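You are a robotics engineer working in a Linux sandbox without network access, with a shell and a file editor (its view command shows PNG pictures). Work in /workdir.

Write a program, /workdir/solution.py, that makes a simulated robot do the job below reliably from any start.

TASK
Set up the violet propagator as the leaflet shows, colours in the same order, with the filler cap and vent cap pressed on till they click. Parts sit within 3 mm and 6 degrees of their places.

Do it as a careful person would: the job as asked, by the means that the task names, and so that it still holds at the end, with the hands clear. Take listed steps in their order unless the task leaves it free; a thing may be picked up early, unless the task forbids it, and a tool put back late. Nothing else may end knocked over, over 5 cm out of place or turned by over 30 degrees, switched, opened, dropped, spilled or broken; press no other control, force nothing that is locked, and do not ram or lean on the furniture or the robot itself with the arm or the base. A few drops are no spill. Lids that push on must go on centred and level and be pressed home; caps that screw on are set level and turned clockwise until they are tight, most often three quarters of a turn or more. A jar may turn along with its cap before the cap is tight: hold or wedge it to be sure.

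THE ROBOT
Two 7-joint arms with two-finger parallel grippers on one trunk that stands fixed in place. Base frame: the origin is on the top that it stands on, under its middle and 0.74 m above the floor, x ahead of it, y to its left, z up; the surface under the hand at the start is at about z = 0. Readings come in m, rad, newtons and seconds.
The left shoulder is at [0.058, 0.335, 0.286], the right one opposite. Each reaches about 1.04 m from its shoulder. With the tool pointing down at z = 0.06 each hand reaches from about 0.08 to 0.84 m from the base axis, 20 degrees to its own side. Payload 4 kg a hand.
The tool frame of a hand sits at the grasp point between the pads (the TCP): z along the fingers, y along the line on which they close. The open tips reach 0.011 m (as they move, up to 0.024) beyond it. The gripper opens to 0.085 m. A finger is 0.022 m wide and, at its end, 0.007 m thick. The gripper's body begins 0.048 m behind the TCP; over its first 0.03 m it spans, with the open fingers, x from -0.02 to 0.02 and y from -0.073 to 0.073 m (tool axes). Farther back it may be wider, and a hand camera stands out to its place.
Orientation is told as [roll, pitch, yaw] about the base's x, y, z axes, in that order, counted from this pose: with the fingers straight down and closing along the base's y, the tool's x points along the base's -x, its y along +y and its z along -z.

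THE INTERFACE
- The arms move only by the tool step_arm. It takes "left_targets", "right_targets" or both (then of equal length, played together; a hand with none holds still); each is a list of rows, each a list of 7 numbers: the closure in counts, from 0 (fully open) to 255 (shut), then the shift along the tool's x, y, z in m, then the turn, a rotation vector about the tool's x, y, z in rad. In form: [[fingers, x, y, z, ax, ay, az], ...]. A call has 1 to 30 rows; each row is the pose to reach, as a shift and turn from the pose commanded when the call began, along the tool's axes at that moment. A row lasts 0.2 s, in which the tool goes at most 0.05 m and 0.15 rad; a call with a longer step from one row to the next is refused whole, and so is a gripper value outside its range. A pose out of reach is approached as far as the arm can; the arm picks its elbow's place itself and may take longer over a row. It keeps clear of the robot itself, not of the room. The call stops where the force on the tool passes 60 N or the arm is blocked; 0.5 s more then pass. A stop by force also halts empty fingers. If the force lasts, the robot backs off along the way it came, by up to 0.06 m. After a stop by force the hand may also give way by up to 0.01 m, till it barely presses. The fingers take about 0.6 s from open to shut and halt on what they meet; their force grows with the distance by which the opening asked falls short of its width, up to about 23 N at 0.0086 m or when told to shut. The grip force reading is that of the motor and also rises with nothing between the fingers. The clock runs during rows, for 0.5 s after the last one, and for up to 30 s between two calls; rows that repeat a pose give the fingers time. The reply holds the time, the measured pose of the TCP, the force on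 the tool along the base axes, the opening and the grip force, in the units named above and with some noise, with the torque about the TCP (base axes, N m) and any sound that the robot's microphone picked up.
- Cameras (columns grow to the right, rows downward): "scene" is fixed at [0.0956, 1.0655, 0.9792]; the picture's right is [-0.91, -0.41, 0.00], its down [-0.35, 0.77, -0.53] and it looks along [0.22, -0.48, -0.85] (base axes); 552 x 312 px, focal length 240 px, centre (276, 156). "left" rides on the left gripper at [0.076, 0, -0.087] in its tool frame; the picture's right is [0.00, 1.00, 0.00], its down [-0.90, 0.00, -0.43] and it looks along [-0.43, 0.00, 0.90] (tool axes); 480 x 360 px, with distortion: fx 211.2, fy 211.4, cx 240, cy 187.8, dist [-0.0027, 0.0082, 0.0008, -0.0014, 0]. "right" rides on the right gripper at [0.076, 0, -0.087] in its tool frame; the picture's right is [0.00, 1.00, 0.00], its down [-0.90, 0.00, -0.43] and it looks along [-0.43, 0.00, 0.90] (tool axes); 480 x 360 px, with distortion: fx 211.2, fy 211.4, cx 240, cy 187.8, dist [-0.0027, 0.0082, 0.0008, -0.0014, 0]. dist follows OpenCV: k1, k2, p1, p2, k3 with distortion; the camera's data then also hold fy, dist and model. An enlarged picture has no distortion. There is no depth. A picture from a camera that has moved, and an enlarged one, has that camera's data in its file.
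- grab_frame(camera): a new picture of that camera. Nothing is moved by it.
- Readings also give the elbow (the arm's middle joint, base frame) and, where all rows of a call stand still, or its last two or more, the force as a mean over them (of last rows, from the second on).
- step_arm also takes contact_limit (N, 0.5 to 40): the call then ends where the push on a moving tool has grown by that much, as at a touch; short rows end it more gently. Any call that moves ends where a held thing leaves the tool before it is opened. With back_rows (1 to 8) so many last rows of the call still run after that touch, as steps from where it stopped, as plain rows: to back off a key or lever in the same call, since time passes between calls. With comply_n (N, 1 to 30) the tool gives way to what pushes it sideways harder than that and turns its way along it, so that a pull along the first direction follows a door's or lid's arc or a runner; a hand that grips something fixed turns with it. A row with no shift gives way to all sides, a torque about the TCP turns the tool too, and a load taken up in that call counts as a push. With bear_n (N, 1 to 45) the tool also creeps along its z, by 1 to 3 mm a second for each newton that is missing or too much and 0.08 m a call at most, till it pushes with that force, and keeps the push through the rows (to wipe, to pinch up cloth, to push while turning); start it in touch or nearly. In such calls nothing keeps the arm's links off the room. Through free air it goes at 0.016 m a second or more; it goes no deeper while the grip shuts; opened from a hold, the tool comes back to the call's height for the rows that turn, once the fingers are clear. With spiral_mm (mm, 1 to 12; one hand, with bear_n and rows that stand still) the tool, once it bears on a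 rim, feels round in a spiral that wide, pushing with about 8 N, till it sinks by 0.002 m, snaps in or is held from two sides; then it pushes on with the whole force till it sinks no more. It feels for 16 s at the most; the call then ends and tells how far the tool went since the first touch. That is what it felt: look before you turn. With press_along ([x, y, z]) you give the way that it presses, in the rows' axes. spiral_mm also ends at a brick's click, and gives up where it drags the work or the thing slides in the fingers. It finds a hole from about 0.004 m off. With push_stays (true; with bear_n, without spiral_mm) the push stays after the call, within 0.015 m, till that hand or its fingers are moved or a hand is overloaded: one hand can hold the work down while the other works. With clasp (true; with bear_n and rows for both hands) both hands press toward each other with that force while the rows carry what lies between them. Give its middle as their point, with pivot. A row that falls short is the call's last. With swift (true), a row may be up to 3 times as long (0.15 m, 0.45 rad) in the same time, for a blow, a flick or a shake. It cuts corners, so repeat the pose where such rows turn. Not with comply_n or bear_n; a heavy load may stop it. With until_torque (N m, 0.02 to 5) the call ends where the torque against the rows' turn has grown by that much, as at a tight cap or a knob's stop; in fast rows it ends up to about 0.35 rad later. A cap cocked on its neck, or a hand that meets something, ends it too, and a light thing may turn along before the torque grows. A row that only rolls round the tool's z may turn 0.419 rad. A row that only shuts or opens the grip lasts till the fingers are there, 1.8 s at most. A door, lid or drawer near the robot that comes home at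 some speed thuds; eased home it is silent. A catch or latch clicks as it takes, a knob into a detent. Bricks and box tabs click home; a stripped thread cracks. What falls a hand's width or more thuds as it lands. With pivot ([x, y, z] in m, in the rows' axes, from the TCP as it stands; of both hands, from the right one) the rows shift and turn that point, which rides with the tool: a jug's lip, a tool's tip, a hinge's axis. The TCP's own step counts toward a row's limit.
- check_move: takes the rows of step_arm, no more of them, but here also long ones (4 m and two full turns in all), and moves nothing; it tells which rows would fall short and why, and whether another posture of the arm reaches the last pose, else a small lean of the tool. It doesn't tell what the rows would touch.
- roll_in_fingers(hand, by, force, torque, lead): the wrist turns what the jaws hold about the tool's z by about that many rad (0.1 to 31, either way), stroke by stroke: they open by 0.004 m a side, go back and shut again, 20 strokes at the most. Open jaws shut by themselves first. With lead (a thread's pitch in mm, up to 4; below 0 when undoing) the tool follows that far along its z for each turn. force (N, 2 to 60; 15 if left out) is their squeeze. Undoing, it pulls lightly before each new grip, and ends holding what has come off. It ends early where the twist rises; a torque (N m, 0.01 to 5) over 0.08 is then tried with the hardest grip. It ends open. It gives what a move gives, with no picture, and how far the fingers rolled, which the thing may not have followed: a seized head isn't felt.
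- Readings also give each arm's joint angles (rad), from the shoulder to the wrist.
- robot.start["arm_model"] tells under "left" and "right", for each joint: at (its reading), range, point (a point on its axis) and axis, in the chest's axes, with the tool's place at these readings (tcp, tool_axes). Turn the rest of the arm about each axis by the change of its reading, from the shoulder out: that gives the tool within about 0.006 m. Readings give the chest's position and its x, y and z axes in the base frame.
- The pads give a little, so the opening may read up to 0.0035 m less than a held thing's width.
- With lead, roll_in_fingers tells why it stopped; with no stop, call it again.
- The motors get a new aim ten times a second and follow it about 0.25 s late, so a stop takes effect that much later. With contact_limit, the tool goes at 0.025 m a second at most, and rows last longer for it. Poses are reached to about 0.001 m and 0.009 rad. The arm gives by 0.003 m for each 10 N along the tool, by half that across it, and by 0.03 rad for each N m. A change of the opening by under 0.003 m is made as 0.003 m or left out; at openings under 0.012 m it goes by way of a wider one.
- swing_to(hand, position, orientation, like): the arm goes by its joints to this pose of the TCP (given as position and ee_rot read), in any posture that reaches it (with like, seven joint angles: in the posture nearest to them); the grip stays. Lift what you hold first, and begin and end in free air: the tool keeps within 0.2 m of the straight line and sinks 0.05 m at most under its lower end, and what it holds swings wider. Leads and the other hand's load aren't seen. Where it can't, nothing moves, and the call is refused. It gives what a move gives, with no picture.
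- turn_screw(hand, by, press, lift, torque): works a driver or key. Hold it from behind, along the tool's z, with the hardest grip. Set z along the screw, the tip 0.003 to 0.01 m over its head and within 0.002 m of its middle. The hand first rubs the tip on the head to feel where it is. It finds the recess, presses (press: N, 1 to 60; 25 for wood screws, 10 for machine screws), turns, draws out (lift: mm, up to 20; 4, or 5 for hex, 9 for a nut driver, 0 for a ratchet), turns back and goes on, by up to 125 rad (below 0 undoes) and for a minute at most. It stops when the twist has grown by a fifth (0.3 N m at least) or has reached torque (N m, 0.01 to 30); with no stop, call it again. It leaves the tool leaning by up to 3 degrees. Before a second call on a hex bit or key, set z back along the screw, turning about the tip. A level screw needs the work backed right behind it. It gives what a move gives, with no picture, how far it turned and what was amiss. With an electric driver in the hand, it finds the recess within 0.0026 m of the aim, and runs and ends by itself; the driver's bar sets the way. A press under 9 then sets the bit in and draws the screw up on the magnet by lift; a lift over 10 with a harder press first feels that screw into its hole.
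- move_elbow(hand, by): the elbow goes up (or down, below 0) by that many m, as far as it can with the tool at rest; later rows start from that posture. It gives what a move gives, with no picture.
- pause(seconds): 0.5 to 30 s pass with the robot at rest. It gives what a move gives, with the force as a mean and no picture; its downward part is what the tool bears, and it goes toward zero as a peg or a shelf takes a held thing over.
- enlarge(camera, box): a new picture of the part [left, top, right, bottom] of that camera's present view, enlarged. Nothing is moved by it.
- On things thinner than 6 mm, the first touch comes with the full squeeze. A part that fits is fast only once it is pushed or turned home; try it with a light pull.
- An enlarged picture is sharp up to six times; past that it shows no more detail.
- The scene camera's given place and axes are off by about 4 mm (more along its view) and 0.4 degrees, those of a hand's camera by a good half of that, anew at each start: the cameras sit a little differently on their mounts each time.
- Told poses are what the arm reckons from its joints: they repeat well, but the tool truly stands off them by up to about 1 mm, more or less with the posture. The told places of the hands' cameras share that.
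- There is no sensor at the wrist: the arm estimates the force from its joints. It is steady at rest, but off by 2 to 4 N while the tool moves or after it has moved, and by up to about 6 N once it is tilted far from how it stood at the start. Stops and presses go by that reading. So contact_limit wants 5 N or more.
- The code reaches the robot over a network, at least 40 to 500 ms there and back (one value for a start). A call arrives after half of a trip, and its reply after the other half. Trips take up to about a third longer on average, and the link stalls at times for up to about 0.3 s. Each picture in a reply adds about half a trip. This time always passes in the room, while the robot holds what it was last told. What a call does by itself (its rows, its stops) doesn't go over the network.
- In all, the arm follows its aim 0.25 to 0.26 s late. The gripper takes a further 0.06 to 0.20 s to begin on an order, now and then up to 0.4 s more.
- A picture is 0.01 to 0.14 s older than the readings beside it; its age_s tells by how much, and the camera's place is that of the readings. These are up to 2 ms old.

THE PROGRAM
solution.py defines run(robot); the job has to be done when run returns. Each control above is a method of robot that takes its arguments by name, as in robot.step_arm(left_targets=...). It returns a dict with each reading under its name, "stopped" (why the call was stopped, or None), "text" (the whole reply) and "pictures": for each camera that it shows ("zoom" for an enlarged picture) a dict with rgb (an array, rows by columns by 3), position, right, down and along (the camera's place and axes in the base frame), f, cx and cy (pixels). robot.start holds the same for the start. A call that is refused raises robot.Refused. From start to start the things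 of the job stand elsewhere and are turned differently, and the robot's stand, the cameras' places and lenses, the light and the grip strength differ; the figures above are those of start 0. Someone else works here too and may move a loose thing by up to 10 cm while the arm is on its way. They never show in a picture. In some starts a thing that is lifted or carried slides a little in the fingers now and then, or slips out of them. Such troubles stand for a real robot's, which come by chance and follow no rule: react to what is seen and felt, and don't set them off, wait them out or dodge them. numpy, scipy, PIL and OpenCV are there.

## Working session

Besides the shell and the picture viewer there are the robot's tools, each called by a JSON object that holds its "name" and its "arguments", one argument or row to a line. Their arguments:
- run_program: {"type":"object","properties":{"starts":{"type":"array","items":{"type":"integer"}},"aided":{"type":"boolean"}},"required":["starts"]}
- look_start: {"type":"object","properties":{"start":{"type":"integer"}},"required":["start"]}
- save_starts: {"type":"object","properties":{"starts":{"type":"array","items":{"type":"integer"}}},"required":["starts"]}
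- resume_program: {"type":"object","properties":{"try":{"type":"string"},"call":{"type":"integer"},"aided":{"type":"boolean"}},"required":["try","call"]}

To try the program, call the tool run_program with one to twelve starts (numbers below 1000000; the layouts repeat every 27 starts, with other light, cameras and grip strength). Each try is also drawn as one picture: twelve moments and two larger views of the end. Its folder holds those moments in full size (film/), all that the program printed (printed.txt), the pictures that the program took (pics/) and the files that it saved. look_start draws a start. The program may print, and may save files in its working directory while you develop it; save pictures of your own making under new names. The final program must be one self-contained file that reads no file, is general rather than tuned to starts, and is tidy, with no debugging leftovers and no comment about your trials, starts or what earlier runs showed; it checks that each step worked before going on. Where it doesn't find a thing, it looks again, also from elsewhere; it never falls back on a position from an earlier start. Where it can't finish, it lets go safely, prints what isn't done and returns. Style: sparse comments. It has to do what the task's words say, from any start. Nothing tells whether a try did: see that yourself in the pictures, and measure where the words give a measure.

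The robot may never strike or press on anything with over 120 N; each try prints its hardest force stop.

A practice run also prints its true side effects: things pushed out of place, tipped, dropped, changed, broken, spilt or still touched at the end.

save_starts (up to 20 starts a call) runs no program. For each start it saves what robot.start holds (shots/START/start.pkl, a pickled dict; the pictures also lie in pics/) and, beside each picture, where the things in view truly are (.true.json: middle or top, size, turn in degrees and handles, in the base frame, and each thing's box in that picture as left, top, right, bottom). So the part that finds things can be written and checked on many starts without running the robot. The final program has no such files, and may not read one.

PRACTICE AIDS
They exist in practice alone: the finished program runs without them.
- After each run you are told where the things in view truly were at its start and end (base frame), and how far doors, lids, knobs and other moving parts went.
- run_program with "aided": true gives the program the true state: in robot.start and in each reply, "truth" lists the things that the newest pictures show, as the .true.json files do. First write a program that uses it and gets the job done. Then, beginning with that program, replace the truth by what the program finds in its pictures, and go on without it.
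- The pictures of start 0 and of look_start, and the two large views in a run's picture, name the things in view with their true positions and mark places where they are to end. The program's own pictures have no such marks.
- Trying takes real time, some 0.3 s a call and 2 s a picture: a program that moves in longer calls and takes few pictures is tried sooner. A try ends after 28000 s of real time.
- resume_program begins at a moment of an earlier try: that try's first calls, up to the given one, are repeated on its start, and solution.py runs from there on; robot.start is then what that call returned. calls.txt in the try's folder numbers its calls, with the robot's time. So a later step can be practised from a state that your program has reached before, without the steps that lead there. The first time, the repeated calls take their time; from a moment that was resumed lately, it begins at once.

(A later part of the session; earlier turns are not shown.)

```bash
cd /workdir; cat src/d_scene.py src/e_room.py
```

```text
# ---------------------------------------------------------------- the things on the table

STANDING = (0.02, 0.02, 0.3 * MM, 0.003, 0.003, 0.2)
LEANING = (0.02, 0.02, 0.3 * MM, 0.03, 0.03, 0.05)
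KNOWN = (1 * MM, 1 * MM, 0.3 * MM, 0.001, 0.001, 0.001)
ROUND, HALF_TURN = np.arange(24) * np.pi / 12, (0, np.pi)


@dataclass(eq=False)
class Thing:
    """A thing of the kit. Sizes are in mm, in its own frame, or in its support's for seat."""

    name: str
    shape: Shape
    colour: str = None
    alike: tuple = (0,)        # turns that make no difference to it
    foot: float = 0.0          # the height at which it stands at first
    pinch: tuple = None        # the lowest place for the finger tips
    width: float = 0.0         # between the fingers
    grasps: tuple = (0,)       # turns of the hand
    support: str = None
    seat: tuple = None
    entry: float = 0.0         # the height over its seat at which it is about to touch
    clear: float = 0.0         # the height over its seat at which it passes over the rest
    play: tuple = (1, 1)       # how far off it may come down, along x and y
    home: float = 3.5          # it is in, if it first bears no higher over its seat
    press: float = 0.0         # newtons that take it home
    pose: np.ndarray = None
    rides: str = None          # the thing that it moves with
    held: bool = False
    done: bool = False

    @property
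    def round(self):
        return self.alike is ROUND

    @property
    def middle(self):
        return apply(self.pose, self.shape.middle)

    @property
    def corners(self):
        return apply(self.pose, self.shape.corners)

    def grasp(self, yaw, pitch):
        """The tool's pose on it."""
        pose = tool((0, 0, 0), yaw, pitch)
        tips = np.array(self.pinch) * MM + UP * 10 * MM * abs(np.sin(pitch))
        return shifted(pose, tips - pose[:3, 2] * tip_reach(self.width * MM))


def kit():
    """The parts in the order in which the leaflet puts them together, the trough first."""
    things = [Thing("trough", TROUGH, "green", HALF_TURN),
              Thing("holder", HOLDER, "grey", pinch=(0, 14, 45), width=7.6, grasps=(np.pi / 2, -np.pi / 2),
                    support="trough", seat=(0, 0, 4), entry=47, clear=70, play=(1, 1))]
    things += [Thing(f"{colour} pot", POT, colour, ROUND, pinch=(0, 0, 37), width=52,
                     support="holder", seat=(x, HOLE_Y, 6.7), entry=36, clear=55, play=(1.5, 1.5))
               for colour, x in zip(ORDER, PLACES_X)]
    things += [Thing(f"{colour} label", LABEL, colour, HALF_TURN, foot=8 * MM, pinch=(0, 0, 27), width=2,
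                     support="holder", seat=(x, SLOT_Y, 40), entry=14, clear=35, play=(1, 0.3))
               for colour, x in zip(ORDER, PLACES_X)]
    return things + [
        Thing("filler cap", FILLER, "red", ROUND, pinch=(0, 0, 7), width=23.6,
              support="holder", seat=(0, FILLER_Y, 40), entry=10, clear=35, play=(0.5, 0.5), home=5, press=30),
        Thing("dome", DOME, None, HALF_TURN, pinch=(0, 0, 78), width=34, grasps=ROUND[:12],
              support="trough", seat=(0, 0, 41), entry=9, clear=68, play=(0.6, 0.6)),
        Thing("vent cap", VENT, "green", ROUND, pinch=(0, 0, 3), width=38,
              support="dome", seat=(0, 0, 87), entry=10, clear=30, play=(0.5, 0.5), home=5, press=30)]


def colour_share(fit, views):
    """The share of a shape's visible surface that has its colour."""
    hits, back = [], inv(fit.pose)
    for view in views:
        outline = np.clip(view.project(apply(fit.pose, fit.shape.corners)), 0, view.size - 1)
        pixels = np.stack(np.meshgrid(*np.linspace(outline.min(0), outline.max(0), 32)[1:-1].T), -1).reshape(-1, 2)
        met, points = fit.shape.coloured(apply(back, view.eye), apply(back, view.ground(pixels, 0)))
        points = apply(fit.pose, points[met])
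        hits += list(view.at(view.colours[fit.colour], points[view.shows(points, fit.blockers)]))
    return np.sum(hits) / max(len(hits), 8)


def best_covers(shape, colour, starts, views, skip, turning):
    """Distinct poses at which the shape covers its colour best, with their scores."""
    def score(pose):
        return overlap(shape, colour, pose, views, skip)

    swing, kept = 3 / shape.length * turning, []
    found = [climb(score, pose, min(shape.length / 5, 0.03), swing)
             for pose in sorted(starts, key=score, reverse=True)[:8 + 4 * turning]]
    for value, pose in sorted(found, key=lambda entry: -entry[0]):
        if all(gap(pose, other) > 0.01 or turning and np.cos(yaw_of(pose) - yaw_of(other)) < 0.9 for _, other in kept):
            kept.append((value, pose))
    return kept[:3]


def rim_search(views, skip, centre, radius, half_x, half_y):
    """Poses at which a pale outline of this size lies on the table, the best first."""
    cell = 3 * MM
    count = int(radius / cell)
    axis = np.arange(-count, count + 1) * cell
    grid = np.stack([*np.meshgrid(axis + centre[0], axis + centre[1]), np.full((len(axis),) * 2, cell / 2)], -1)
    total, weight = np.zeros((2, len(axis), len(axis)), np.float32)
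    for view, hidden in zip(views, skip):
        pixels = view.project(grid).astype(np.float32)
        pale = cv2.remap(view.tint[..., 2] - view.tint[..., 0] * 0.8, pixels, None, cv2.INTER_LINEAR)
        ridge = cv2.morphologyEx(cv2.GaussianBlur(pale, (0, 0), 0.8), cv2.MORPH_TOPHAT, np.ones((7, 7)))
        shown = cv2.erode(cv2.remap(1 - hidden.astype(np.float32), pixels, None, cv2.INTER_NEAREST), np.ones((5, 5)))
        shown /= norm(grid - view.eye, axis=2) ** 3
        total += np.minimum(ridge, 0.15) * shown
        weight += shown
    ridge = total / (weight + 1e-6)
    ridge -= cv2.blur(ridge, (9, 9)) * (weight > 0)
    a, b, found = round(half_x / cell), round(half_y / cell), []
    for degrees in range(0, 180, 2):
        rotation = cv2.getRotationMatrix2D((count, count), degrees, 1)
        turned = cv2.warpAffine(ridge, rotation, ridge.shape)
        long = cv2.dilate(cv2.blur(turned, (a, 1)), np.ones((3, 1)))
        short = cv2.dilate(cv2.blur(turned, (1, 2 * b)), np.ones((1, 3)))
        sides = [np.roll(long, (j * b, i * a // 2), (0, 1)) for i in (-1, 1) for j in (-1, 1)]
        sides += [np.roll(short, i * a, 1) for i in (-1, 1)]
        score = sum(np.sqrt(np.maximum(side, 0)) for side in sides)
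        _, best, _, where = cv2.minMaxLoc(score)
        x, y = (cv2.invertAffineTransform(rotation) @ (*where, 1) - count) * cell + centre[:2]
        found.append((best, flat(x, y, 0, np.radians(degrees))))
    return sorted(found, key=lambda entry: -entry[0])


def raised_points(views):
    """Points above the table that two pictures agree on."""
    sift, features, points = cv2.SIFT_create(contrastThreshold=0.02), [], [np.zeros((0, 3))]
    for view in views:
        grey = cv2.normalize(view.tint.mean(2), None, 0, 255, cv2.NORM_MINMAX, cv2.CV_8U)
        spots, marks = sift.detectAndCompute(grey, view.open.astype(np.uint8))
        if len(spots) > 2:
            rays = np.c_[(cv2.KeyPoint_convert(spots) - view.centre) / view.f, np.ones(len(spots))]
            features.append((view.eye, (rays / norm(rays, axis=1)[:, None]) @ view.pose[:3, :3].T, marks))
    for (eye_a, rays_a, marks_a), (eye_b, rays_b, marks_b) in itertools.combinations(features, 2):
        pairs = np.array([(m.queryIdx, m.trainIdx) for m, n in cv2.BFMatcher().knnMatch(marks_a, marks_b, 2)
                          if m.distance < 0.8 * n.distance], int).reshape(-1, 2)
        a, b = rays_a[pairs[:, 0]], rays_b[pairs[:, 1]]
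        normal = np.cross(a, b)
        sine = norm(normal, axis=1) + 1e-9
        far = np.sum(np.cross(eye_b - eye_a, b) * normal, 1) / sine ** 2
        met = (np.abs(normal @ (eye_b - eye_a)) / sine < 4 * MM) & (sine > 0.12) & (far > 0.1) & (far < 1.0)
        points.append((eye_a + a * far[:, None])[met])
    points = np.vstack(points)
    return points[(points[:, 2] > 0.02) & (points[:, 2] < 0.28)]


def leaflets_among(points):
    """Leaning sheets through the points: the pose of each foot's middle, and its half width."""
    found = []
    while len(points) > 12:
        best = np.zeros(len(points), bool)
        for yaw in np.radians(np.arange(360)):
            depth = points @ (-np.sin(yaw), np.cos(yaw), -LEAN)
            near = np.abs(depth[:, None] - depth[::1 + len(depth) // 60]) < 7 * MM
            if near.sum(0).max() > best.sum():
                best, best_yaw = near[:, near.sum(0).argmax()], yaw
        along = points @ (np.cos(best_yaw), np.sin(best_yaw), 0)
        window = best & (np.abs(along - along[best, None] - 0.2) < 0.21)
        best = window[window.sum(1).argmax()]
        if best.sum() < 12 or np.ptp(points[best, 2]) < 0.08:
            break
        depth = points @ (-np.sin(best_yaw), np.cos(best_yaw), -LEAN)
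        slope, offset = np.polyfit(along[best], depth[best], 1)
        low, high = along[best].min(), along[best].max()
        middle = (low + high) / 2
        pose = flat(0, 0, 0, best_yaw) @ flat(middle, offset + slope * middle, 0, slope)
        found.append((pose, np.clip(0.41 - (high - low) / 2, 0.21, 0.26)))
        points = points[np.abs(apply(inv(pose), points)[:, 0]) > 0.25]
    return found


class Scene:
    def __init__(self):
        self.things = {thing.name: thing for thing in kit() + [Thing("stand", STAND, "wood")]}
        self.leaflets, self.clutter, self.visited = [], [], []

    def __getitem__(self, name):
        return self.things[name]

    def others(self, *left_out):
        return [thing for thing in self.things.values() if thing.pose is not None and thing not in left_out]

    def seat(self, thing):
        return self[thing.support].pose @ flat(*np.array(thing.seat) * MM)

    def place(self, thing, pose):
        """Notes where a thing is, and so where those are that move with it."""
        if thing.rides:
            change = pose @ inv(thing.pose)
            for other in self.others(thing):
                if other.rides == thing.rides:
                    other.pose = change @ other.pose
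        thing.pose = pose
        self.visited.append(thing.corners[:, :2])

    def blockers(self, thing, pose):
        return [(other.shape.cover, other.pose, 0.3 * MM if other.held else 1 * MM) for other in self.others(thing)
                if gap(other.pose, pose) < (other.shape.length + thing.shape.length) / 2 + 0.12]

    def fit(self, thing, pose, views, reach, give=None, **options):
        give = give or (LEANING if thing.shape is LABEL else STANDING)
        options.setdefault("rest", flat(*pose[:2, 3], thing.foot, yaw_of(pose)))
        fit = Fit(thing.shape, thing.colour, pose, give, self.blockers(thing, pose), **options)
        fit.settle(views, reach)
        if thing.colour and not self["dome"].held:
            fit.share = colour_share(fit, views)
        fit.score = fit.support ** 3 * fit.share ** 0.5
        return fit

    def taken(self, view, thing):
        """The pixels that the hand, a leaflet or another thing like this one accounts for."""
        mask = ~view.open
        for pose, half in self.leaflets:
            mask |= view.paint([sheet(half)], pose)
        for other in self.others(thing):
            if thing.colour in (other.colour, None) or other.shape is POT and thing.colour in ("green", "grey"):
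                mask |= view.paint(other.shape.cover + other.shape.solids, other.pose, 3 * MM)
        return mask

    def search(self, thing, views, centre, radius):
        """Fits of a thing that stands within radius of centre, the likeliest first."""
        shape, skip = thing.shape, [self.taken(view, thing) for view in views]
        if shape is DOME:
            found = rim_search(views, skip, centre, radius + 0.18, 162 * MM, 54 * MM)[:1]
        else:
            starts, z = [], thing.foot + 0.75 * shape.high[2]
            for view, hidden in zip(views, skip):
                own, light = view.colours[thing.colour] & ~hidden, (view.tint - view.camera.table).mean(2)
                patches = [own & (light < limit) for limit in ((9, -0.15, -0.5) if thing.colour == "grey" else (9,))]
                for middle, yaw, length in itertools.chain(*(blobs(view, patch, z) for patch in patches)):
                    pose = flat(*middle, thing.foot, yaw)
                    if (0.25 < length / shape.length < 2.4 and norm(middle - centre[:2]) < radius + shape.length / 2
                            and all(gap(pose, other) > 8 * MM for other in starts)):
                        starts.append(pose)
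            turns = {HOLDER: (0, np.pi), LABEL: (0, 1.05, 2.1)}.get(shape, (0,))
            starts = [pose @ flat(0, 0, 0, angle) for pose in starts for angle in turns]
            found = best_covers(shape, thing.colour, starts, views, skip, not thing.round)
        fits = []
        for score, pose in found:
            fits.append(self.fit(thing, pose, views, 6 * MM))
            fits[-1].score *= score
        return sorted(fits, key=lambda fit: -fit.score)

    def search_labels(self, views, centre, radius):
        """Finds the labels as the row in which their stand holds them."""
        skip, starts = [], []
        for view in views:
            skip.append(~view.open)
            for pot in self.others():
                if pot.shape is POT:
                    skip[-1] |= view.paint(POT.cover, pot.pose, 3 * MM)
            spots = [(colour, middle) for colour in ORDER
                     for middle, _, length in blobs(view, view.colours[colour] & ~skip[-1], 0.045)
                     if length < 0.05 and norm(middle - centre[:2]) < radius]
            for (colour_a, a), (colour_b, b) in itertools.combinations(spots, 2):
                steps = round(norm(b - a) / 0.04)
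                if 1 <= steps <= 3 and colour_a != colour_b:
                    pose = flat(*(a + b) / 2, 8 * MM, np.arctan2(*(b - a)[::-1]))
                    starts += [pose @ flat(0.04 * (k - (3 - steps) / 2), 0) for k in range(4 - steps)]
        best = 0.9
        for _, row in best_covers(ROW, "label", starts, views, skip, True):
            places = [row @ flat(x * MM, 0) for x in STAND_X]
            scores = np.sqrt([[overlap(LABEL, colour, place, views, skip) for place in places] for colour in ORDER])
            match = linear_sum_assignment(scores, maximize=True)
            if scores[match].sum() > best:
                best = scores[match].sum()
                for colour, k in zip(ORDER, match[1]):
                    self[f"{colour} label"].pose, self[f"{colour} label"].rides = places[k], "stand"
                self["stand"].pose, self["stand"].rides = shifted(row, -UP * 8 * MM), "stand"
        return best > 0.9

    def search_clutter(self, views, bases):
        """Coloured things that are no part of the kit, as spots on the table."""
        spots = np.mgrid[-0.3:0.8:0.01, -0.6:1.3:0.01, 0.015:0.02].reshape(3, -1).T
        seen, strange = np.zeros((2, len(spots)))
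        for view in views:
            known = ~view.open | view.paint(MAST + bases, np.eye(4))
            for pose, half in self.leaflets:
                known |= view.paint([sheet(half)], pose)
            for thing in self.others():
                known |= view.paint(thing.shape.cover + thing.shape.solids, thing.pose, 6 * MM)
            shown = view.frames(spots)
            shown[shown] = ~view.at(known, spots[shown])
            seen += shown
            strange[shown] += view.at(view.colours["yellow"] | view.colours["green"], spots[shown])
        self.clutter = list(spots[(strange > 0.5 * seen) & (strange > 1), :2])


# ---------------------------------------------------------------- keeping clear

class Room:
    """What one arm has to keep clear of, as maps of heights with ever wider margins."""

    CORNER, CELLS = np.array([-0.8, -1.2]), (2000, 2800)
    COSTS = {25: 0.0, 15: 0.1, 8: 0.4, 4: 1.0, 2: 2.0, 0: 5.0}

    def __init__(self, scene, arm, other, left_out=()):
        self.arm, self.other, self.dice = arm, other.body(other.joints), np.random.default_rng(0)
        blocks = [apply(thing.pose, solid.corners) for thing in scene.others(*left_out) for solid in thing.shape.bulk]
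        blocks += [apply(pose, rect(0, 97 + z * LEAN / 2, half / MM, 97 - z * LEAN / 2, z + 12))
                   for pose, half in scene.leaflets for z in range(0, 265, 12)]
        blocks += [ring(*spot / MM, 20, 135) for spot in scene.clutter]
        self.walls = ConvexHull(np.vstack([block[:, :2] for block in blocks] + scene.visited)).equations
        blocks += [solid.corners for solid in MAST]
        blocks += [ring(*each.kin.shoulder[:2] / MM, 50, 340) for each in (arm, other)]
        outlines = sorted(((int(np.ceil(block[:, 2].max() / MM)), cv2.convexHull(self.cells(block)[:, ::-1].copy()))
                           for block in blocks), key=lambda entry: entry[0])
        self.heights = {}
        for margin in (55, *self.COSTS):
            self.heights[margin] = heights = np.zeros(self.CELLS, np.int16)
            for top, outline in outlines:
                cv2.fillConvexPoly(heights, outline, top)
                cv2.polylines(heights, [outline], True, top, max(1, 2 * margin))

    def cells(self, points):
        return np.clip(np.round((points[:, :2] - self.CORNER) / MM), 0, np.array(self.CELLS) - 1).astype(np.int32)

    def free(self, points, margin, upward=1.0):
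        i, j = self.cells(points).T
        return bool(np.all(points[:, 2] / MM - margin * upward > self.heights[margin][i, j]))

    def outside(self, points):
        """How far the points stand out of the space that is known to have no wall in it."""
        return max(0.0, (points[:, :2] @ self.walls[:, :2].T + self.walls[:, 2]).max())

    def arm_free(self, joints):
        body = self.arm.body(joints)
        return (norm(body[:, :2], axis=1).min() > 0.1 and cdist(body, self.other).min() > 0.125
                and self.free(body[24:-3], 55))

    def rate(self, pose, widths, lift):
        """The cost of having the hand at pose and straight above it, with the joint angles."""
        cost = 0.0
        for width in widths:
            hand = hand_points(round(width / MM))
            upward = np.clip((hand[:, 2].max() - hand[:, 2] - 0.01) / 0.05, 0, 1)
            points = apply(pose, hand)
            cost = max(cost, next((c for m, c in self.COSTS.items() if self.free(points, m, upward)), np.inf))
        outside = self.outside(points[::20])
        if cost == np.inf or outside > 0.12:
            return np.inf, None
        postures = []
        for height in (0, lift):
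            postures.append(self.arm.kin.posture(shifted(pose, UP * height)))
            if postures[-1] is None or not self.arm_free(postures[-1]):
                return np.inf, None
        spare = np.min(np.abs(np.array(postures)[:, :, None] - self.arm.kin.range))
        return cost + 20 * outside + 8 * max(0, 0.25 - spare) + 3 * max(0, 0.7 - postures[1][3]), postures[0]

    def passable(self, start, end, margin):
        arm = self.arm
        points = hand_points(round(arm.width / MM))[::2]
        if arm.held:
            points = np.vstack([points, apply(arm.grip, arm.held.shape.skin[::2])])
        count = int(np.max(np.abs(end - start) * (50, 50, 40, 40, 25, 25, 15)) * (15 / margin) ** 0.5) + 1
        for part in self.dice.permutation(np.linspace(0, 1, count + 1)):
            joints = start + part * (end - start)
            pose = arm.kin.forward(joints)[0]
            world = apply(pose, points)
            if (not self.free(world, margin) or self.outside(world[::20]) > 0.13 or not self.arm_free(joints)
                    or arm.held and tilt_of(pose @ arm.grip @ inv(arm.pose @ arm.grip)) > 0.4):
                return False
        return True

    def waypoint(self, start, end):
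        """A posture somewhere between two others, or None."""
        arm = self.arm
        along, turned = (arm.kin.forward(start + part * (end - start))[0] for part in self.dice.uniform(-0.1, 1.1, 2))
        if arm.held:
            turned = flat(0, 0, 0, yaw_of(turned) - yaw_of(arm.pose)) @ arm.pose
        bearing = arm.kin.bearing(along[:3, 3]) + self.dice.normal(0, 0.2)
        position = arm.kin.around(bearing, self.dice.uniform(0.14, 0.66), self.dice.uniform(0.12, 0.42))
        return arm.kin.posture(frame(position, turned[:3, :3]))

    def route(self, goal):
        """Postures that lead from over the hand's place to over the goal."""
        arm, ends = self.arm, []
        for pose in (arm.pose, goal):
            lifted = [(rise, arm.kin.posture(shifted(pose, UP * rise), 0.02)) for rise in (0, 0.03, 0.06, 0.1, 0.16, 0.24)]
            ends.append([(rise, joints) for rise, joints in lifted if joints is not None])
        ends[0] = [(0, arm.joints)] + [entry for entry in ends[0] if entry[0]]
        for margin, extra in ((15, 0), (15, 100), (8, 250), (4, 250)) if ends[1] else ():
            entries = ends[0] + ends[1] + [(0, self.waypoint(arm.joints, ends[1][0][1])) for _ in range(extra)]
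            role = [0] * len(ends[0]) + [1] * len(ends[1]) + [2] * extra
            kept = [k for k, (_, joints) in enumerate(entries) if joints is not None and self.passable(joints, joints, margin)]
            nodes = np.array([entries[k][1] for k in kept]).reshape(-1, 7)
            costs = np.full((len(kept) + 2,) * 2, np.inf)
            costs[:-2, :-2] = cdist(nodes, nodes, w=(1, 4, 1, 1, 0.5, 0.5, 0.3)) + 0.3
            for node, k in enumerate(kept):
                if role[k] < 2:
                    costs[node, role[k] - 2] = costs[role[k] - 2, node] = 0.01 + 6 * entries[k][0]
            checked = set()
            for _ in range(400):
                before = dijkstra(costs, indices=len(kept), return_predecessors=True)[1]
                if before[-1] < 0:
                    break
                path = [before[-1]]
                while before[path[0]] != len(kept):
                    path.insert(0, before[path[0]])
                for a, b in zip(path, path[1:]):
                    if (a, b) not in checked and not self.passable(nodes[a], nodes[b], margin):
                        costs[a, b] = costs[b, a] = np.inf
                        break
                    checked.add((a, b))
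                else:
                    return entries[kept[path[0]]][0], nodes[path]
        raise Trouble(f"the {arm.name} arm finds no free way")

    def travel(self, goal):
        arm = self.arm
        rise, knots = self.route(goal)
        if rise:
            arm.rise(rise)
        for start, end in zip(knots, knots[1:]):
            hops = int(np.max(np.abs(end - start) / (0.8, 0.8, 1.5, 1.2, 1.5, 1.5, 2.6))) + 1
            for joints in np.linspace(start, end, hops + 1)[1:]:
                arm.swing(arm.kin.forward(joints)[0], joints)
        if gap(arm.pose, goal) > 4 * MM:
            arm.go(goal)

    def viewpoint(self, point, distance, dislike=lambda pose: 0):
        """A free pose of the tool that aims the camera at point."""
        options = []
        for yaw, pitch in itertools.product(np.arange(16) * np.pi / 8, (-0.3, 0, 0.25, 0.5, 0.75, 1.0)):
            pose = tool((0, 0, 0), yaw, pitch)
            pose[:3, 3] = point - apply(pose @ MOUNT, (0, -0.15 * distance, distance))
            cost, joints = self.rate(pose, [self.arm.width], 0.02)
            if cost < 0.5:
                options.append((cost + dislike(pose) + 0.15 * norm(joints - self.arm.joints), len(options), pose))
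        if not options:
            raise Trouble(f"the {self.arm.name} arm finds no place to look from")
        return min(options)[2]
```

```bash
cd /workdir; cat src/f_job.py; cat tools/tail_dev.py tools/build.sh tools/brief.sh
```

```text
# ---------------------------------------------------------------- the job

PITCHES = (0, 0.15, -0.15, 0.3, -0.3, 0.45, -0.45, 0.6, -0.6, 0.75, -0.75)
NUDGES = np.array([(0, 0, 0), (0, 0, 0), (0, 2, 0), (0, -2, 0), (2, 0, 0), (-2, 0, 0)])


class Job:
    def __init__(self, robot):
        self.robot, self.scene = robot, Scene()
        self.arms = [Arm(robot, "left"), Arm(robot, "right")]
        self.survey_views = []
        for arm in self.arms:
            self.scene.visited += [arm.body(arm.joints)[:, :2], ring(*arm.kin.shoulder[:2] / MM, 200, 0)[:, :2]]

    def other(self, arm):
        return self.arms[arm is self.arms[0]]

    def room(self, arm, *left_out):
        return Room(self.scene, arm, self.other(arm), left_out + (arm.held,))

    def parking(self, arm):
        bearing = 1.1 * (arm.name == "left")
        return tool(arm.kin.around(bearing, 0.22, 0.45), bearing + np.pi + np.copysign(1.5, arm.kin.side))

    def park(self, arm):
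        if gap(arm.pose, self.parking(arm)) > 0.02:
            self.room(arm).travel(self.parking(arm))

    # ------------------------------------------------------------ finding things

    def sweep(self, arm):
        """Pictures from all round an arm's foot."""
        views, bearings = [], np.radians([95, 63, 31, -1, -30, -58]) * arm.kin.side
        stops = [(bearing, 0.05) for bearing in np.linspace(bearings[-1], bearings[0], 5)]
        for bearing, pitch in stops + [(bearing, 0.75) for bearing in bearings]:
            pose = tool(arm.kin.around(bearing, 0.31, 0.36), bearing + np.pi, pitch)
            self.scene.visited.append(apply(pose, hand_points(85)[::50])[:, :2])
            try:
                self.room(arm).travel(pose)
                views.append(arm.look())
            except Trouble:
                self.scene.visited.pop()
        spots = np.mgrid[0.1:0.4:0.01, -0.3:0.3:0.01, 0:1].reshape(3, -1).T + arm.kin.shoulder * (0, 1, 0)
        arm.camera.learn_table(views, spots)
        return views

    def survey(self):
        scene, arm = self.scene, self.arms[0]
        self.park(self.other(arm))
        self.survey_views = views = self.sweep(arm)
        scene.leaflets = leaflets_among(raised_points(views))
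        centre = np.array([0.3, 0.35, 0])
        for thing in scene.things.values():
            if thing.shape not in (LABEL, STAND):
                fits = scene.search(thing, views, centre, 0.85)
                if fits:
                    scene.place(thing, fits[0].pose)
        scene.search_labels(views, centre, 0.85)
        scene.search_clutter(views, [cone(*each.kin.shoulder[:2] / MM, 55, 0, 55, 340) for each in self.arms])
        scene["trough"].rides = "trough"
        self.calibrate(arm)
        self.find_front(arm)
        self.read_labels(arm)

    def calibrate(self, arm):
        """Fits the camera's seat on the hand to views of the holder from three sides."""
        holder, views, yaws = self.scene["holder"], [], []
        for _ in range(3):
            room = self.room(arm)
            room.travel(room.viewpoint(holder.middle, 0.22, lambda pose: sum(
                2 * max(0, np.cos(yaw_of(pose) - yaw)) for yaw in yaws)))
            yaws.append(yaw_of(arm.pose))
            views += arm.look_twice(apply(holder.pose, rect(0, 0, 75, 45, 40)))
        fit = Fit(HOLDER, holder.colour, holder.pose, (0.02, 0.02, 0.2 * MM, 0.001, 0.001, 0.2), self.scene.blockers(holder, holder.pose),
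                  flat(*holder.pose[:2, 3], holder.foot, yaw_of(holder.pose)))
        fit.refine(views, np.geomspace(6 * MM, 0.5 * MM, 8), arm.camera)
        self.scene.place(holder, fit.pose)
        arm.camera.calibrated = True

    def find_front(self, arm):
        """Turns the trough's frame so that its white plate is on the -y side."""
        trough, room = self.scene["trough"], self.room(arm)

        def slant(pose):
            sight = apply(inv(trough.pose) @ pose, MOUNT[:3, 3]) - (0, 0, 0.02)
            return 4 * abs(0.7 - abs(sight[1]) / norm(sight)) + 2 * abs(sight[0]) / norm(sight)

        room.travel(room.viewpoint(trough.middle, 0.3, slant))
        view = arm.look(trough.corners)
        self.scene.place(trough, self.scene.fit(trough, trough.pose, [view], 5 * MM).pose)
        if apply(inv(trough.pose), view.eye)[1] > 0:
            trough.pose = trough.pose @ flat(0, 0, 0, np.pi)
        plate = apply(trough.pose, np.mgrid[-24:25:4, -60.5:-60, 15:28:3].reshape(3, -1).T * MM)
        plate = plate[view.shows(plate, self.scene.blockers(trough, trough.pose))]
        if np.mean(view.at(view.colours["green"], plate)) > 0.6:
            trough.pose = trough.pose @ flat(0, 0, 0, np.pi)

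    def read_labels(self, arm):
        stand, room = self.scene["stand"], self.room(arm)

        def slant(pose):
            sight = apply(inv(stand.pose) @ pose, MOUNT[:3, 3]) - (0, 0, 0.04)
            return 4 * abs(0.6 - abs(sight[1]) / norm(sight)) + 2 * abs(sight[0]) / norm(sight)

        room.travel(room.viewpoint(stand.middle + UP * 0.03, 0.25, slant))
        self.scene.search_labels([arm.look(apply(stand.pose, rect(0, 0, 140, 50, 40)))], stand.middle, 0.2)

    def follow(self, arm, thing, focus):
        """Measures a thing afresh from where the hand is; tells whether it has been moved."""
        scene, before = self.scene, thing.pose
        views = arm.look_twice(focus)
        fits = [scene.fit(thing, thing.pose, views, 5 * MM)]
        if fits[0].score < 0.35:
            fits += [scene.fit(thing, fit.pose, views, 2 * MM) for fit in scene.search(thing, views[:1], thing.middle, 0.15)]
        fit = max(fits, key=lambda fit: fit.score)
        if fit.score < 0.1:
            raise Lost(thing)
        scene.place(thing, fit.pose)
        return gap(before, thing.pose) > 8 * MM

    def seek(self, thing):
        """Looks for a thing from several sides of where it last was."""
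        arm = next((arm for arm in self.arms if arm.held), None) or min(
            self.arms, key=lambda arm: gap(arm.pose, thing.pose) + (not arm.camera.calibrated))
        centre, yaws, views = thing.middle * (1, 1, 0), [], []
        thing.pose = None
        for _ in range(3):
            room = self.room(arm)
            room.travel(room.viewpoint(centre, 0.36, lambda pose: sum(
                2 * max(0, np.cos(yaw_of(pose) - yaw)) for yaw in yaws)))
            yaws.append(yaw_of(arm.pose))
            views.append(arm.look())
            fits = self.scene.search(thing, views, centre, 0.35)
            if fits and fits[0].score > 0.1:
                thing.pose = fits[0].pose
                return
        raise Trouble(f"the {thing.name} is nowhere to be seen")

    # ------------------------------------------------------------ taking a part

    def options(self, room, thing, pose, grasp, lift):
        widths = [thing.width * MM, thing.width * MM + 6 * MM]
        tools = [pose @ flat(0, 0, 0, angle) @ grasp for angle in thing.alike]
        rated = [(*room.rate(each, widths, lift), each) for each in tools]
        return [entry for entry in rated if entry[0] < np.inf]

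    def plan(self, thing, goal):
        """The arm, and the tool's pose on the thing, that best take it to goal."""
        best, plan = np.inf, None
        for arm in self.arms:
            other = self.other(arm)
            joints, other.joints = other.joints, other.kin.posture(self.parking(other))
            room = self.room(arm, thing)
            other.joints = joints
            for pitch, yaw in itertools.product(PITCHES, thing.grasps):
                base = 2.5 * abs(pitch) - 0.7 * pitch + 3 * (arm.name == "right") + 2 * np.cos(yaw) ** 2 * (thing.shape is DOME)
                if base >= best:
                    continue
                grasp = thing.grasp(yaw, pitch)
                picks = self.options(room, thing, thing.pose, grasp, self.overhead(thing))
                puts = picks and self.options(room, thing, goal, grasp, thing.clear * MM)
                for (pick_cost, start, pick), (put_cost, end, _) in itertools.product(picks, puts):
                    cost = base + pick_cost + put_cost + 0.15 * abs(end[6] - start[6]) + 0.08 * abs(start[6] - arm.joints[6])
                    if cost < best:
                        best, plan = cost, (arm, inv(thing.pose) @ pick)
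        return plan

    @staticmethod
    def overhead(thing):
        return thing.shape.high[2] - thing.pinch[2] * MM + 0.022

    def take(self, thing):
        for _ in range(4):
            plan = self.plan(thing, self.scene.seat(thing))
            if not plan:
                raise Trouble(f"no arm can bring the {thing.name} to its place")
            arm, grasp = plan
            self.park(self.other(arm))
            if not arm.camera.calibrated:
                self.sweep(arm)
                self.calibrate(arm)
            room = self.room(arm, thing)
            spread = next((extra for extra in (0.02, 0.014, 0.01)
                           if room.rate(thing.pose @ grasp, [thing.width * MM + extra], 0)[0] < 3), 0.006)
            arm.open_to(thing.width * MM + spread)
            self.room(arm).travel(shifted(thing.pose @ grasp, UP * self.overhead(thing)))
            pinch = apply(thing.pose, np.array(thing.pinch) * MM)
            if not self.follow(arm, thing, pinch + (thing.corners - pinch).clip(-0.06, 0.06) * 1.2):
                break
        else:
            raise Trouble(f"the {thing.name} does not stay in one place")
        target = thing.pose @ grasp
        arm.go(shifted(target, UP * (self.overhead(thing) - 0.012)))
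        arm.go(target, 0.005, contact_limit=8)
        if arm.stopped:
            arm.rise(self.overhead(thing))
            raise Trouble(f"the fingers met something on the way to the {thing.name}")
        arm.open_to(0)
        if not -4.5 * MM < arm.width - thing.width * MM < 2 * MM or arm.width < 0.8 * MM:
            arm.open_to(thing.width * MM + spread)
            arm.rise(self.overhead(thing))
            raise Trouble(f"the fingers missed the {thing.name}")
        arm.held, arm.grip, thing.rides, thing.held = thing, inv(arm.pose) @ thing.pose, None, True
        arm.grip[1, 3] -= apply(arm.grip, np.array(thing.pinch) * MM)[1]
        arm.rise(0.035, 0.008)
        self.check_grip(arm, [arm.look(apply(arm.pose @ arm.grip, thing.shape.corners))], 3 * MM)
        return arm

    def check_grip(self, arm, views, reach):
        """Measures how the held part sits in the fingers."""
        thing, hand = arm.held, views[-1].tool
        pose = hand @ arm.grip
        give = (1 * MM, 1 * MM, 1 * MM, 0.01, 0.01, 0.01) if thing.shape is LABEL else (3 * MM, 2 * MM, 3 * MM, 0.02, 0.08, 0.03)
        fit = self.scene.fit(thing, pose, views, reach, give, rest=pose, axes=hand[:3, :3])
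        arm.grip, thing.pose = inv(hand) @ fit.pose, fit.pose
        return fit

    # ------------------------------------------------------------ setting it in

    def bring(self, arm, thing):
        """Carries the part over its seat; gives the turn at which it is to go in."""
        scene, support = self.scene, self.scene[thing.support]
        for _ in range(4):
            room = self.room(arm)
            options = self.options(room, thing, scene.seat(thing), inv(arm.grip), thing.clear * MM)
            if not options:
                raise Trouble(f"the {thing.name} cannot be set in as it is held")
            target = min(options, key=lambda entry: entry[0] + 0.15 * abs(entry[1][6] - arm.joints[6]))[2]
            turned = inv(scene.seat(thing)) @ target @ arm.grip
            room.travel(shifted(target, UP * thing.clear * MM))
            thing.pose = arm.pose @ arm.grip
            if not self.follow(arm, support, self.focus(arm, thing)):
                return turned
        raise Trouble(f"the {support.name} does not stay in one place")

    def focus(self, arm, thing):
        seat = self.scene.seat(thing)
        around = apply(seat, thing.shape.corners + np.sign(thing.shape.corners) * (0.012, 0.012, 0))
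        return np.vstack([around[around[:, 2] < seat[2, 3] + (thing.entry + 2) * MM],
                          apply(arm.pose @ arm.grip, thing.shape.corners)])

    def line_up(self, arm, thing, turned, nudge):
        """Steps down to just over the seat, correcting by what the camera shows; gives the height left."""
        scene, support = self.scene, self.scene[thing.support]
        foot = thing.shape.corners[thing.shape.corners[:, 2] < thing.shape.low[2] + 1 * MM]
        for attempt in range(6):
            view = arm.look(self.focus(arm, thing))
            self.check_grip(arm, [view], 3 * MM)
            scene.place(support, scene.fit(support, support.pose, [view], 2 * MM, KNOWN).pose)
            seat = scene.seat(thing) @ frame(nudge) @ turned
            off = apply(inv(seat) @ thing.pose, foot) - foot
            height, aside = off[:, 2].min(), np.abs(off[:, :2]).max(0)
            if height < (thing.entry + 5) * MM and np.all(aside < np.array(thing.play) * MM * (1 + attempt / 2)):
                return off[:, 2].mean()
            hover = 0.5 if (thing.entry + 2.2) * MM < height < (thing.entry + 6) * MM else 3.5
            arm.step(inv(view.tool) @ shifted(seat, UP * (thing.entry + hover) * MM) @ inv(arm.grip), 0.006)
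        raise Trouble(f"the {thing.name} cannot be lined up")

    def lower(self, arm, height):
        """Goes down till the held part bears on something; gives the height that is left."""
        floor = arm.pose[2, 3] - height
        if height > 0.02:
            arm.rise(0.008 - height, 0.004, contact_limit=6)
        if not arm.stopped:
            arm.rise(floor - 4 * MM - arm.pose[2, 3], 0.0012, contact_limit=6)
        return arm.pose[2, 3] - floor

    def press(self, arm, thing):
        for force in (thing.press, 38):
            arm.rise(-0.02, 0.0012, contact_limit=force)
            if "snap" in arm.text or "click" in arm.text:
                return
        raise Trouble(f"the {thing.name} did not click")

    def release(self, arm):
        thing = arm.held
        thing.pose = arm.pose @ arm.grip
        arm.open_to(thing.width * MM + 6 * MM)
        arm.held, thing.held = None, False
        arm.rise(self.overhead(thing), 0.01)

    def set_in(self, arm, thing):
        scene, turned = self.scene, self.bring(arm, thing)
        for nudge in NUDGES:
            height = self.line_up(arm, thing, turned, nudge * np.array([*thing.play, 0]) * MM)
            left = self.lower(arm, height)
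            if left < thing.home * MM:
                break
            arm.rise(thing.entry * MM + 3 * MM - left, 0.005)
        else:
            raise Trouble(f"the {thing.name} does not go in")
        if thing.press:
            self.press(arm, thing)
        self.release(arm)
        seat = scene.seat(thing) @ turned
        thing.pose, thing.foot, thing.rides = seat, scene[thing.support].foot + thing.seat[2] * MM, "trough"
        fit = scene.fit(thing, seat, [arm.look(thing.corners)], 3 * MM, (2 * MM,) * 3 + (0.04,) * 3, rest=seat)
        thing.done = True

    def install(self, thing):
        for _ in range(3):
            try:
                return self.set_in(next((arm for arm in self.arms if arm.held), None) or self.take(thing), thing)
            except Lost as lost:
                print(lost)
                self.seek(lost.thing)
            except Trouble as trouble:
                print(trouble)
                for arm in self.arms:
                    if arm.held and arm.width < max(thing.width * MM - 6 * MM, 0.8 * MM):
                        thing.pose, thing.held, arm.held = arm.pose @ arm.grip, False, None
                        self.seek(thing)
        raise Trouble(f"the {thing.name} could not be put in its place")

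    def run(self):
        self.survey()
        self.assemble()

    def assemble(self):
        for thing in self.scene.things.values():
            if thing.support and not thing.done:
                self.install(thing)
        for arm in self.arms:
            self.park(arm)


def run(robot):
    Job(robot).run()


# ======== development only ========
import re, pickle, os, time, traceback
LOG={'n':0,'views':[],'calls':0}
def F(a,k=1): return np.array2string(np.array(a)*1.0,precision=k,suppress_small=True,separator=',').replace(' ','')
def PD(a,b):
    d=inv(a)@b; return F(d[:3,3]/MM)+F(np.degrees(turn_of(d)))
LOGF=open('log.txt','w'); _print=print
def print(*a,**k):
    if k: return _print(*a,**k)
    _print(*a); say('PRINT',*a)
def say(*a): print('%4d %6.1f'%(LOG['calls'],LOG.get('t',0)),*a,file=LOGF,flush=True)
_note=Arm.note
def note(s,r):
    _note(s,r); LOG['t']=r['t']
Arm.note=note
_call=Arm.call
def call(s,control,**k):
    p0=s.pose
    try: _call(s,control,**k)
    except Trouble as e: say('   REFUSED',e,F(s.joints,2),k.get('like') and F(k['like'],2),F(s.pose[:3,3],3),k.get('position') and F(k['position'],3)); raise
    finally: LOG['calls']+=1
    opts={a:b for a,b in k.items() if a not in('left_targets','right_targets','hand','position','orientation','like')}
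    snd=[l for l in s.text.splitlines() if any(w in l.lower() for w in ('click','thud','sound','heard','crack','snap'))]
    if opts or s.stopped or snd: say('   ',s.name[0],control,opts,'moved',F((s.pose-p0)[:3,3]/MM),'z %.1f'%(s.pose[2,3]/MM),'F',F(s.force),'w %.1f'%(s.width/MM),re.sub(r'stopped in row (\d+) .*the force on the tool changed.*',r'TOUCH\1',s.stopped or '')[:200],*snd)
Arm.call=call
_look=Arm.look
def look(s,points=None):
    v=_look(s,points); LOG['calls']+=1; v.id=LOG['calls']; return v
Arm.look=look
_vinit=View.__init__
def vinit(s,picture,camera,width):
    _vinit(s,picture,camera,width); s.raw=(picture,width)
View.__init__=vinit
def keep(f,views,p,reach):
    LOG['views'].append(([v.id for v in views],[v.raw for v in views],views[0].camera.fix.copy(),views[0].camera.table,[k for k,x in globals().items() if x is f.shape][0]+'/'+str(f.colour),p,f.pose,f.rest,f.firmness,reach,f.blockers and [([x.corners for x in b[0]],b[1],b[2]) for b in f.blockers]))
_settle,_refine=Fit.settle,Fit.refine
def settle(f,views,reach):
    p=f.pose; _settle(f,views,reach)
    if len(views)<8: keep(f,views,p,reach)
def refine(f,views,reaches,camera=None):
    p=f.pose; _refine(f,views,reaches,camera)
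    if camera: keep(f,views,p,reaches[0]); say('  calib#%d'%(len(LOG['views'])-1),F(camera.fix[:3,3]/MM),F(turn_of(camera.fix)*1e3),'sup %.2f'%f.support)
Fit.settle,Fit.refine=settle,refine
_fit=Scene.fit
def fit(s,thing,pose,views,*a,**k):
    f=_fit(s,thing,pose,views,*a,**k)
    if len(views)<8:
        rel=' seat '+PD(s.seat(thing),f.pose) if thing.support and s[thing.support].pose is not None and gap(s.seat(thing),f.pose)<.09 else ''
        say('  fit#%d'%(len(LOG['views'])-1),thing.name,'sup %.2f col %.2f'%(f.support,f.share),'at',F(f.pose[:3,3]/MM),'%.1f'%np.degrees(yaw_of(f.pose)),'chg',PD(pose,f.pose),rel)
    return f
Scene.fit=fit
_lower=Job.lower
def lower(s,arm,h):
    r=_lower(s,arm,h); say('  LEFT %.1f of %.1f'%(r/MM,h/MM),arm.held.name); return r
Job.lower=lower
_sweep=Job.sweep
def sweep(s,arm):
    V=_sweep(s,arm)
    if not os.path.exists('survey.pkl'): pickle.dump((s.robot.start.get('arm_model'),None,[v.raw[0] for v in V]),open('survey.pkl','wb'))
    return V
Job.sweep=sweep
_plan=Job.plan
def plan(s,thing,goal):
    t=time.process_time(); p=_plan(s,thing,goal)
    say('PLAN',thing.name,p and (p[0].name,'yaw %.0f'%np.degrees(yaw_of(thing.pose@p[1])),'tilt %.0f'%(180-np.degrees(tilt_of(p[1])))),'%.1fs'%(time.process_time()-t))
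    return p
Job.plan=plan
def wrap_state(name):
    old=getattr(Job,name)
    def new(s,*a,**k):
        r=old(s,*a,**k)
        st=dict(things={n:{k:getattr(t,k) for k in ('pose','rides','foot','held','done')} for n,t in s.scene.things.items()},scene={k:getattr(s.scene,k) for k in ('leaflets','clutter','visited')},
            arms=[dict(cam=vars(a.camera),closure=a.closure,held=a.held and a.held.name,grip=a.grip,joints=a.joints,width=a.width) for a in s.arms],model=s.robot.start.get('arm_model'))
        pickle.dump(st,open('state%03d.pkl'%LOG['calls'],'wb')); say('STATE after',name,*[x.name for x in a if isinstance(x,Thing)])
        return r
    setattr(Job,name,new)
for _n in ('survey','take','set_in'): wrap_state(_n)
def restore(job,st):
    for n,d in st['things'].items(): vars(job.scene[n]).update(d)
    vars(job.scene).update(st['scene'])
    for a,d in zip(job.arms,st['arms']):
        vars(a.camera).update(d['cam']); a.closure=d['closure']; a.held=d['held'] and job.scene[d['held']]; a.grip=d['grip']
def run(robot):
    try:
        if RESUME: robot.start.setdefault('arm_model',RESUME['model']); LOG['calls']=RESUME['calls']
        job=Job(robot)
        if RESUME: restore(job,RESUME)
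        MAIN(job)
    except Exception: say(traceback.format_exc()); _print(traceback.format_exc()[-160:])
    pickle.dump(LOG['views'],open('fits.pkl','wb'))
RESUME=None
def MAIN(job): job.assemble() if RESUME else job.run()
#!/bin/bash
# build.sh final | dev [main.py] [state.pkl]
cd /workdir
cat src/[a-f]_*.py > solution.py
if [ "$1" = dev ]; then
  cat tools/tail_dev.py >> solution.py
  [ -n "$2" ] && [ "$2" != - ] && cat "$2" >> solution.py
  [ -n "$3" ] && python3 - "$3" >> solution.py <<'P'
import sys,base64,re
f=sys.argv[1]
print("import base64\nRESUME=pickle.loads(base64.b64decode(%r)); RESUME['calls']=%d"%(base64.b64encode(open(f,'rb').read()).decode(),int(re.findall(r'state(\d+)',f)[0])))
P
fi
python3 -c "import ast;ast.parse(open('solution.py').read())" && wc -l solution.py
#!/bin/bash
# brief.sh RUN : events other than routine fits
grep -v "^ *File\|^  *[~^]" /workdir/runs/$1*/log.txt | grep -E "LEFT|PRINT|REFUSED|heard|Error|stopped|calib" | sed -E 's/ +/ /g' | cut -c1-${2:-150}
```

```bash
cd /workdir; cat tools/fitview.py tools/pic.py tools/state.py tools/t_refit.py; ls runs/017_start4 runs/017_start4/pics | head -60
```

```text
"""fitview.py run k [k...] : draws logged fits -> v/f.png"""
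import sys
from off import *
def load(run):
    return pickle.load(open(glob.glob(f'/workdir/runs/{run}*/fits.pkl')[0],'rb'))
def mk(entry):
    ids,raws,fix,table,name,p0,p1,rest,firm,reach,bl=entry
    cam=Camera(); cam.fix,cam.table=fix,table
    V=[View(p,cam,w) for p,w in raws]
    B=[([Solid(c[:len(c)//2],c[len(c)//2:]) for c in cs],pose,g) for cs,pose,g in bl or []]
    name,_,col=name.partition('/'); col=None if col in('','None') else col
    f=Fit(globals()[name],col,p1,(1,)*6,B,rest); f.firmness=firm; f.start=p0; f.reach=reach
    return V,f
if __name__=='__main__':
    L=load(sys.argv[1]); ims=[]
    for k in sys.argv[2:]:
        c=k.endswith('c'); V,f=mk(L[int(k.rstrip('c'))])
        for v in V: ims.append(cv2.resize(draw(v,[f],classes(v) if c else None),(480,360),interpolation=cv2.INTER_AREA))
    while len(ims)%3 and len(ims)>3: ims.append(ims[0]*0)
    cv2.imwrite('/workdir/v/f.png',np.vstack([np.hstack(ims[i:i+3]) for i in range(0,len(ims),3)]))
"""pic.py RUN k[:x0,y0,x1,y1][r] ... raw/overlay picture of the last view of fit k, large"""
import sys
from fitview import *
def raw(v,gain=None):
    return np.asarray(v.rawrgb)[...,::-1].copy()
def show(run,specs,cols=2,size=(720,540)):
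    L=load(run); ims=[]
    for a in specs:
        plain=a.endswith('r'); a=a.rstrip('r'); ks,_,b=a.partition(':'); ks=[int(k) for k in ks.split('+')]
        V,f=mk(L[ks[0]]); v=V[-1]; rgb=np.asarray(L[ks[0]][1][-1][0]['rgb'],np.float32)[...,::-1]
        h,w=rgb.shape[:2]; x0,y0,x1,y1=[float(t) for t in b.split(',')] if b else (0,0,1,1)
        k=size[0]/((x1-x0)*w); im=cv2.warpAffine(np.clip(rgb*150/np.percentile(rgb,75),0,255).astype(np.uint8),np.array([[k,0,-x0*w*k+(k-1)/2],[0,k,-y0*h*k+(k-1)/2]]),size,flags=cv2.INTER_CUBIC)
        for j,kk in enumerate([] if plain else ks):
            f=mk(L[kk])[1]
            p,_=f.shape.edge_points(apply(inv(f.pose),v.eye),max(9/k*norm(f.pose[:3,3]-v.eye)/v.f,.3*MM)); p=apply(f.pose,p); p=p[v.shows(p,f.blockers)]
            for u in (v.project(p)-(x0*w,y0*h))*k+(k-1)/2: cv2.circle(im,tuple(np.round(u*16).astype(int)),12,[(255,255,0),(0,0,255)][j],-1,cv2.LINE_AA,4)
        ims.append(im)
    cv2.imwrite('/workdir/v/f.png',mont(ims,min(cols,len(ims))))
if __name__=='__main__': show(sys.argv[1],sys.argv[2:])
import sys
from off import *
class Fake:
    class Refused(Exception): pass
    def __init__(s,start): s.start=start
def load_job(run,n=None):
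    d=glob.glob(f'/workdir/runs/{run}*')[0]; s=int(d.split('start')[-1])
    f=sorted(glob.glob(d+'/state*.pkl'))[-1] if n is None else d+'/state%03d.pkl'%n
    st=pickle.load(open(f,'rb'))
    start=pickle.load(open(f'/workdir/shots/{s if s<39 else s%27}/start.pkl','rb')); start['arm_model']=st['model'] or start['arm_model']
    job=Job(Fake(start))
    for n,x in st['things'].items(): vars(job.scene[n]).update(x)
    vars(job.scene).update(st['scene'])
    for a,x in zip(job.arms,st['arms']):
        vars(a.camera).update(x['cam']); a.closure=x['closure']; a.held=x['held'] and job.scene[x['held']]; a.grip=x['grip']
        if 'joints' in x: a.joints,a.width=x['joints'],x['width']; a.pose=a.kin.forward(a.joints)[0]
    return job
def map_of(job,arm=0):
    r=job.room(job.arms[arm]); h=r.heights[0][600:1700,700:2500]
    im=cv2.applyColorMap(np.clip(h*1.5,0,255).astype(np.uint8),cv2.COLORMAP_TURBO); im[h==0]=30
    g=np.mgrid[0:1100:10,0:1800:10].reshape(2,-1).T; p=(g+(600,700))*MM+r.CORNER
    for u in g[(p@r.walls[:,:2].T+r.walls[:,2]).max(1)>0]: im[u[0]:u[0]+4,u[1]:u[1]+4]=140
    return cv2.resize(im[::-1,::-1],None,fx=.36,fy=.36,interpolation=cv2.INTER_AREA)
if __name__=='__main__':
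    cv2.imwrite('/workdir/v/f.png',mont([map_of(load_job(r)) for r in sys.argv[1:]],2,1,sys.argv[1:]))
"""t_refit.py RUN [k..]: refit logged fits from perturbed starts; shows scatter"""
import sys,re,time
from fitview import *
run=sys.argv[1]; L=load(run); log=open(glob.glob(f'/workdir/runs/{run}*/log.txt')[0]).read()
names={int(k):n for k,n in re.findall(r'fit#(\d+) (.*?) sup',log)}
K={t.name:t for t in kit()}
ims=[]; rng=np.random.default_rng(1)
def F(a,k=1): return np.array2string(np.array(a)*1.0,precision=k,suppress_small=True,separator=',').replace(' ','')
ks=list(map(int,sys.argv[2:])); T=[]
for k in ks or names:
    V,f=mk(L[k]); old=f.pose; f.colour=K[names[k]].colour; res=[]
    for j in range(4):
        f.pose=f.start
        if j:
            a=rng.uniform(0,7); f.move(np.r_[.4*f.reach*np.cos(a),.4*f.reach*np.sin(a),0,0,0,rng.uniform(-.6,.6)*f.reach/f.shape.length])
        t=time.time(); f.settle(V,f.reach); T.append(time.time()-t); res.append((f.support,f.pose))
    def d(a,b):
        if K[names[k]].round: p=np.array([[0,0,f.shape.low[2]],[0,0,f.shape.high[2]]])
        else:
            p=f.shape.edge_points(apply(inv(a),V[-1].eye),.004)[0]; m=V[-1].shows(apply(a,p),f.blockers); p=p[m] if m.any() else p
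        return norm(apply(a,p)-apply(b,p),axis=1).max()/MM
    best=max(res,key=lambda r:r[0]); sc=[d(best[1],r[1]) for r in res]; f.pose=res[0][1]
    if ks or max(sc)>.8 or d(best[1],old)>1.5: print(k,names[k],'sup',F([r[0] for r in res],2),'scatter',F(sc),'vs old %.1f'%d(best[1],old),F(f.pose[:3,3]/MM),'%.1f'%np.degrees(yaw_of(f.pose)))
    if ks: ims.append(cv2.resize(draw(V[-1],[f]),(480,360),interpolation=cv2.INTER_AREA))
print('time %.2f'%np.mean(T))
if ks: cv2.imwrite('/workdir/v/f.png',mont(ims,3))
runs/017_start4:
calls.txt
film
film.png
fits.pkl
log.txt
pics
printed.txt
solution.py
state047.pkl
state059.pkl
state071.pkl
state081.pkl
state095.pkl
state108.pkl
state122.pkl
state133.pkl
state146.pkl
state158.pkl
state171.pkl
state183.pkl
state196.pkl
state206.pkl
state218.pkl
state230.pkl
state242.pkl
state252.pkl
state263.pkl
state273.pkl
state286.pkl
state297.pkl
state327.pkl
state336.pkl
state394.pkl
survey.pkl

runs/017_start4/pics:
000_left.json
000_left.png
000_right.json
000_right.png
000_scene.json
000_scene.png
010_zoom.json
010_zoom.png
013_zoom.json
013_zoom.png
015_zoom.json
015_zoom.png
019_zoom.json
019_zoom.png
021_zoom.json
021_zoom.png
024_zoom.json
024_zoom.png
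026_zoom.json
026_zoom.png
029_zoom.json
029_zoom.png
031_zoom.json
```

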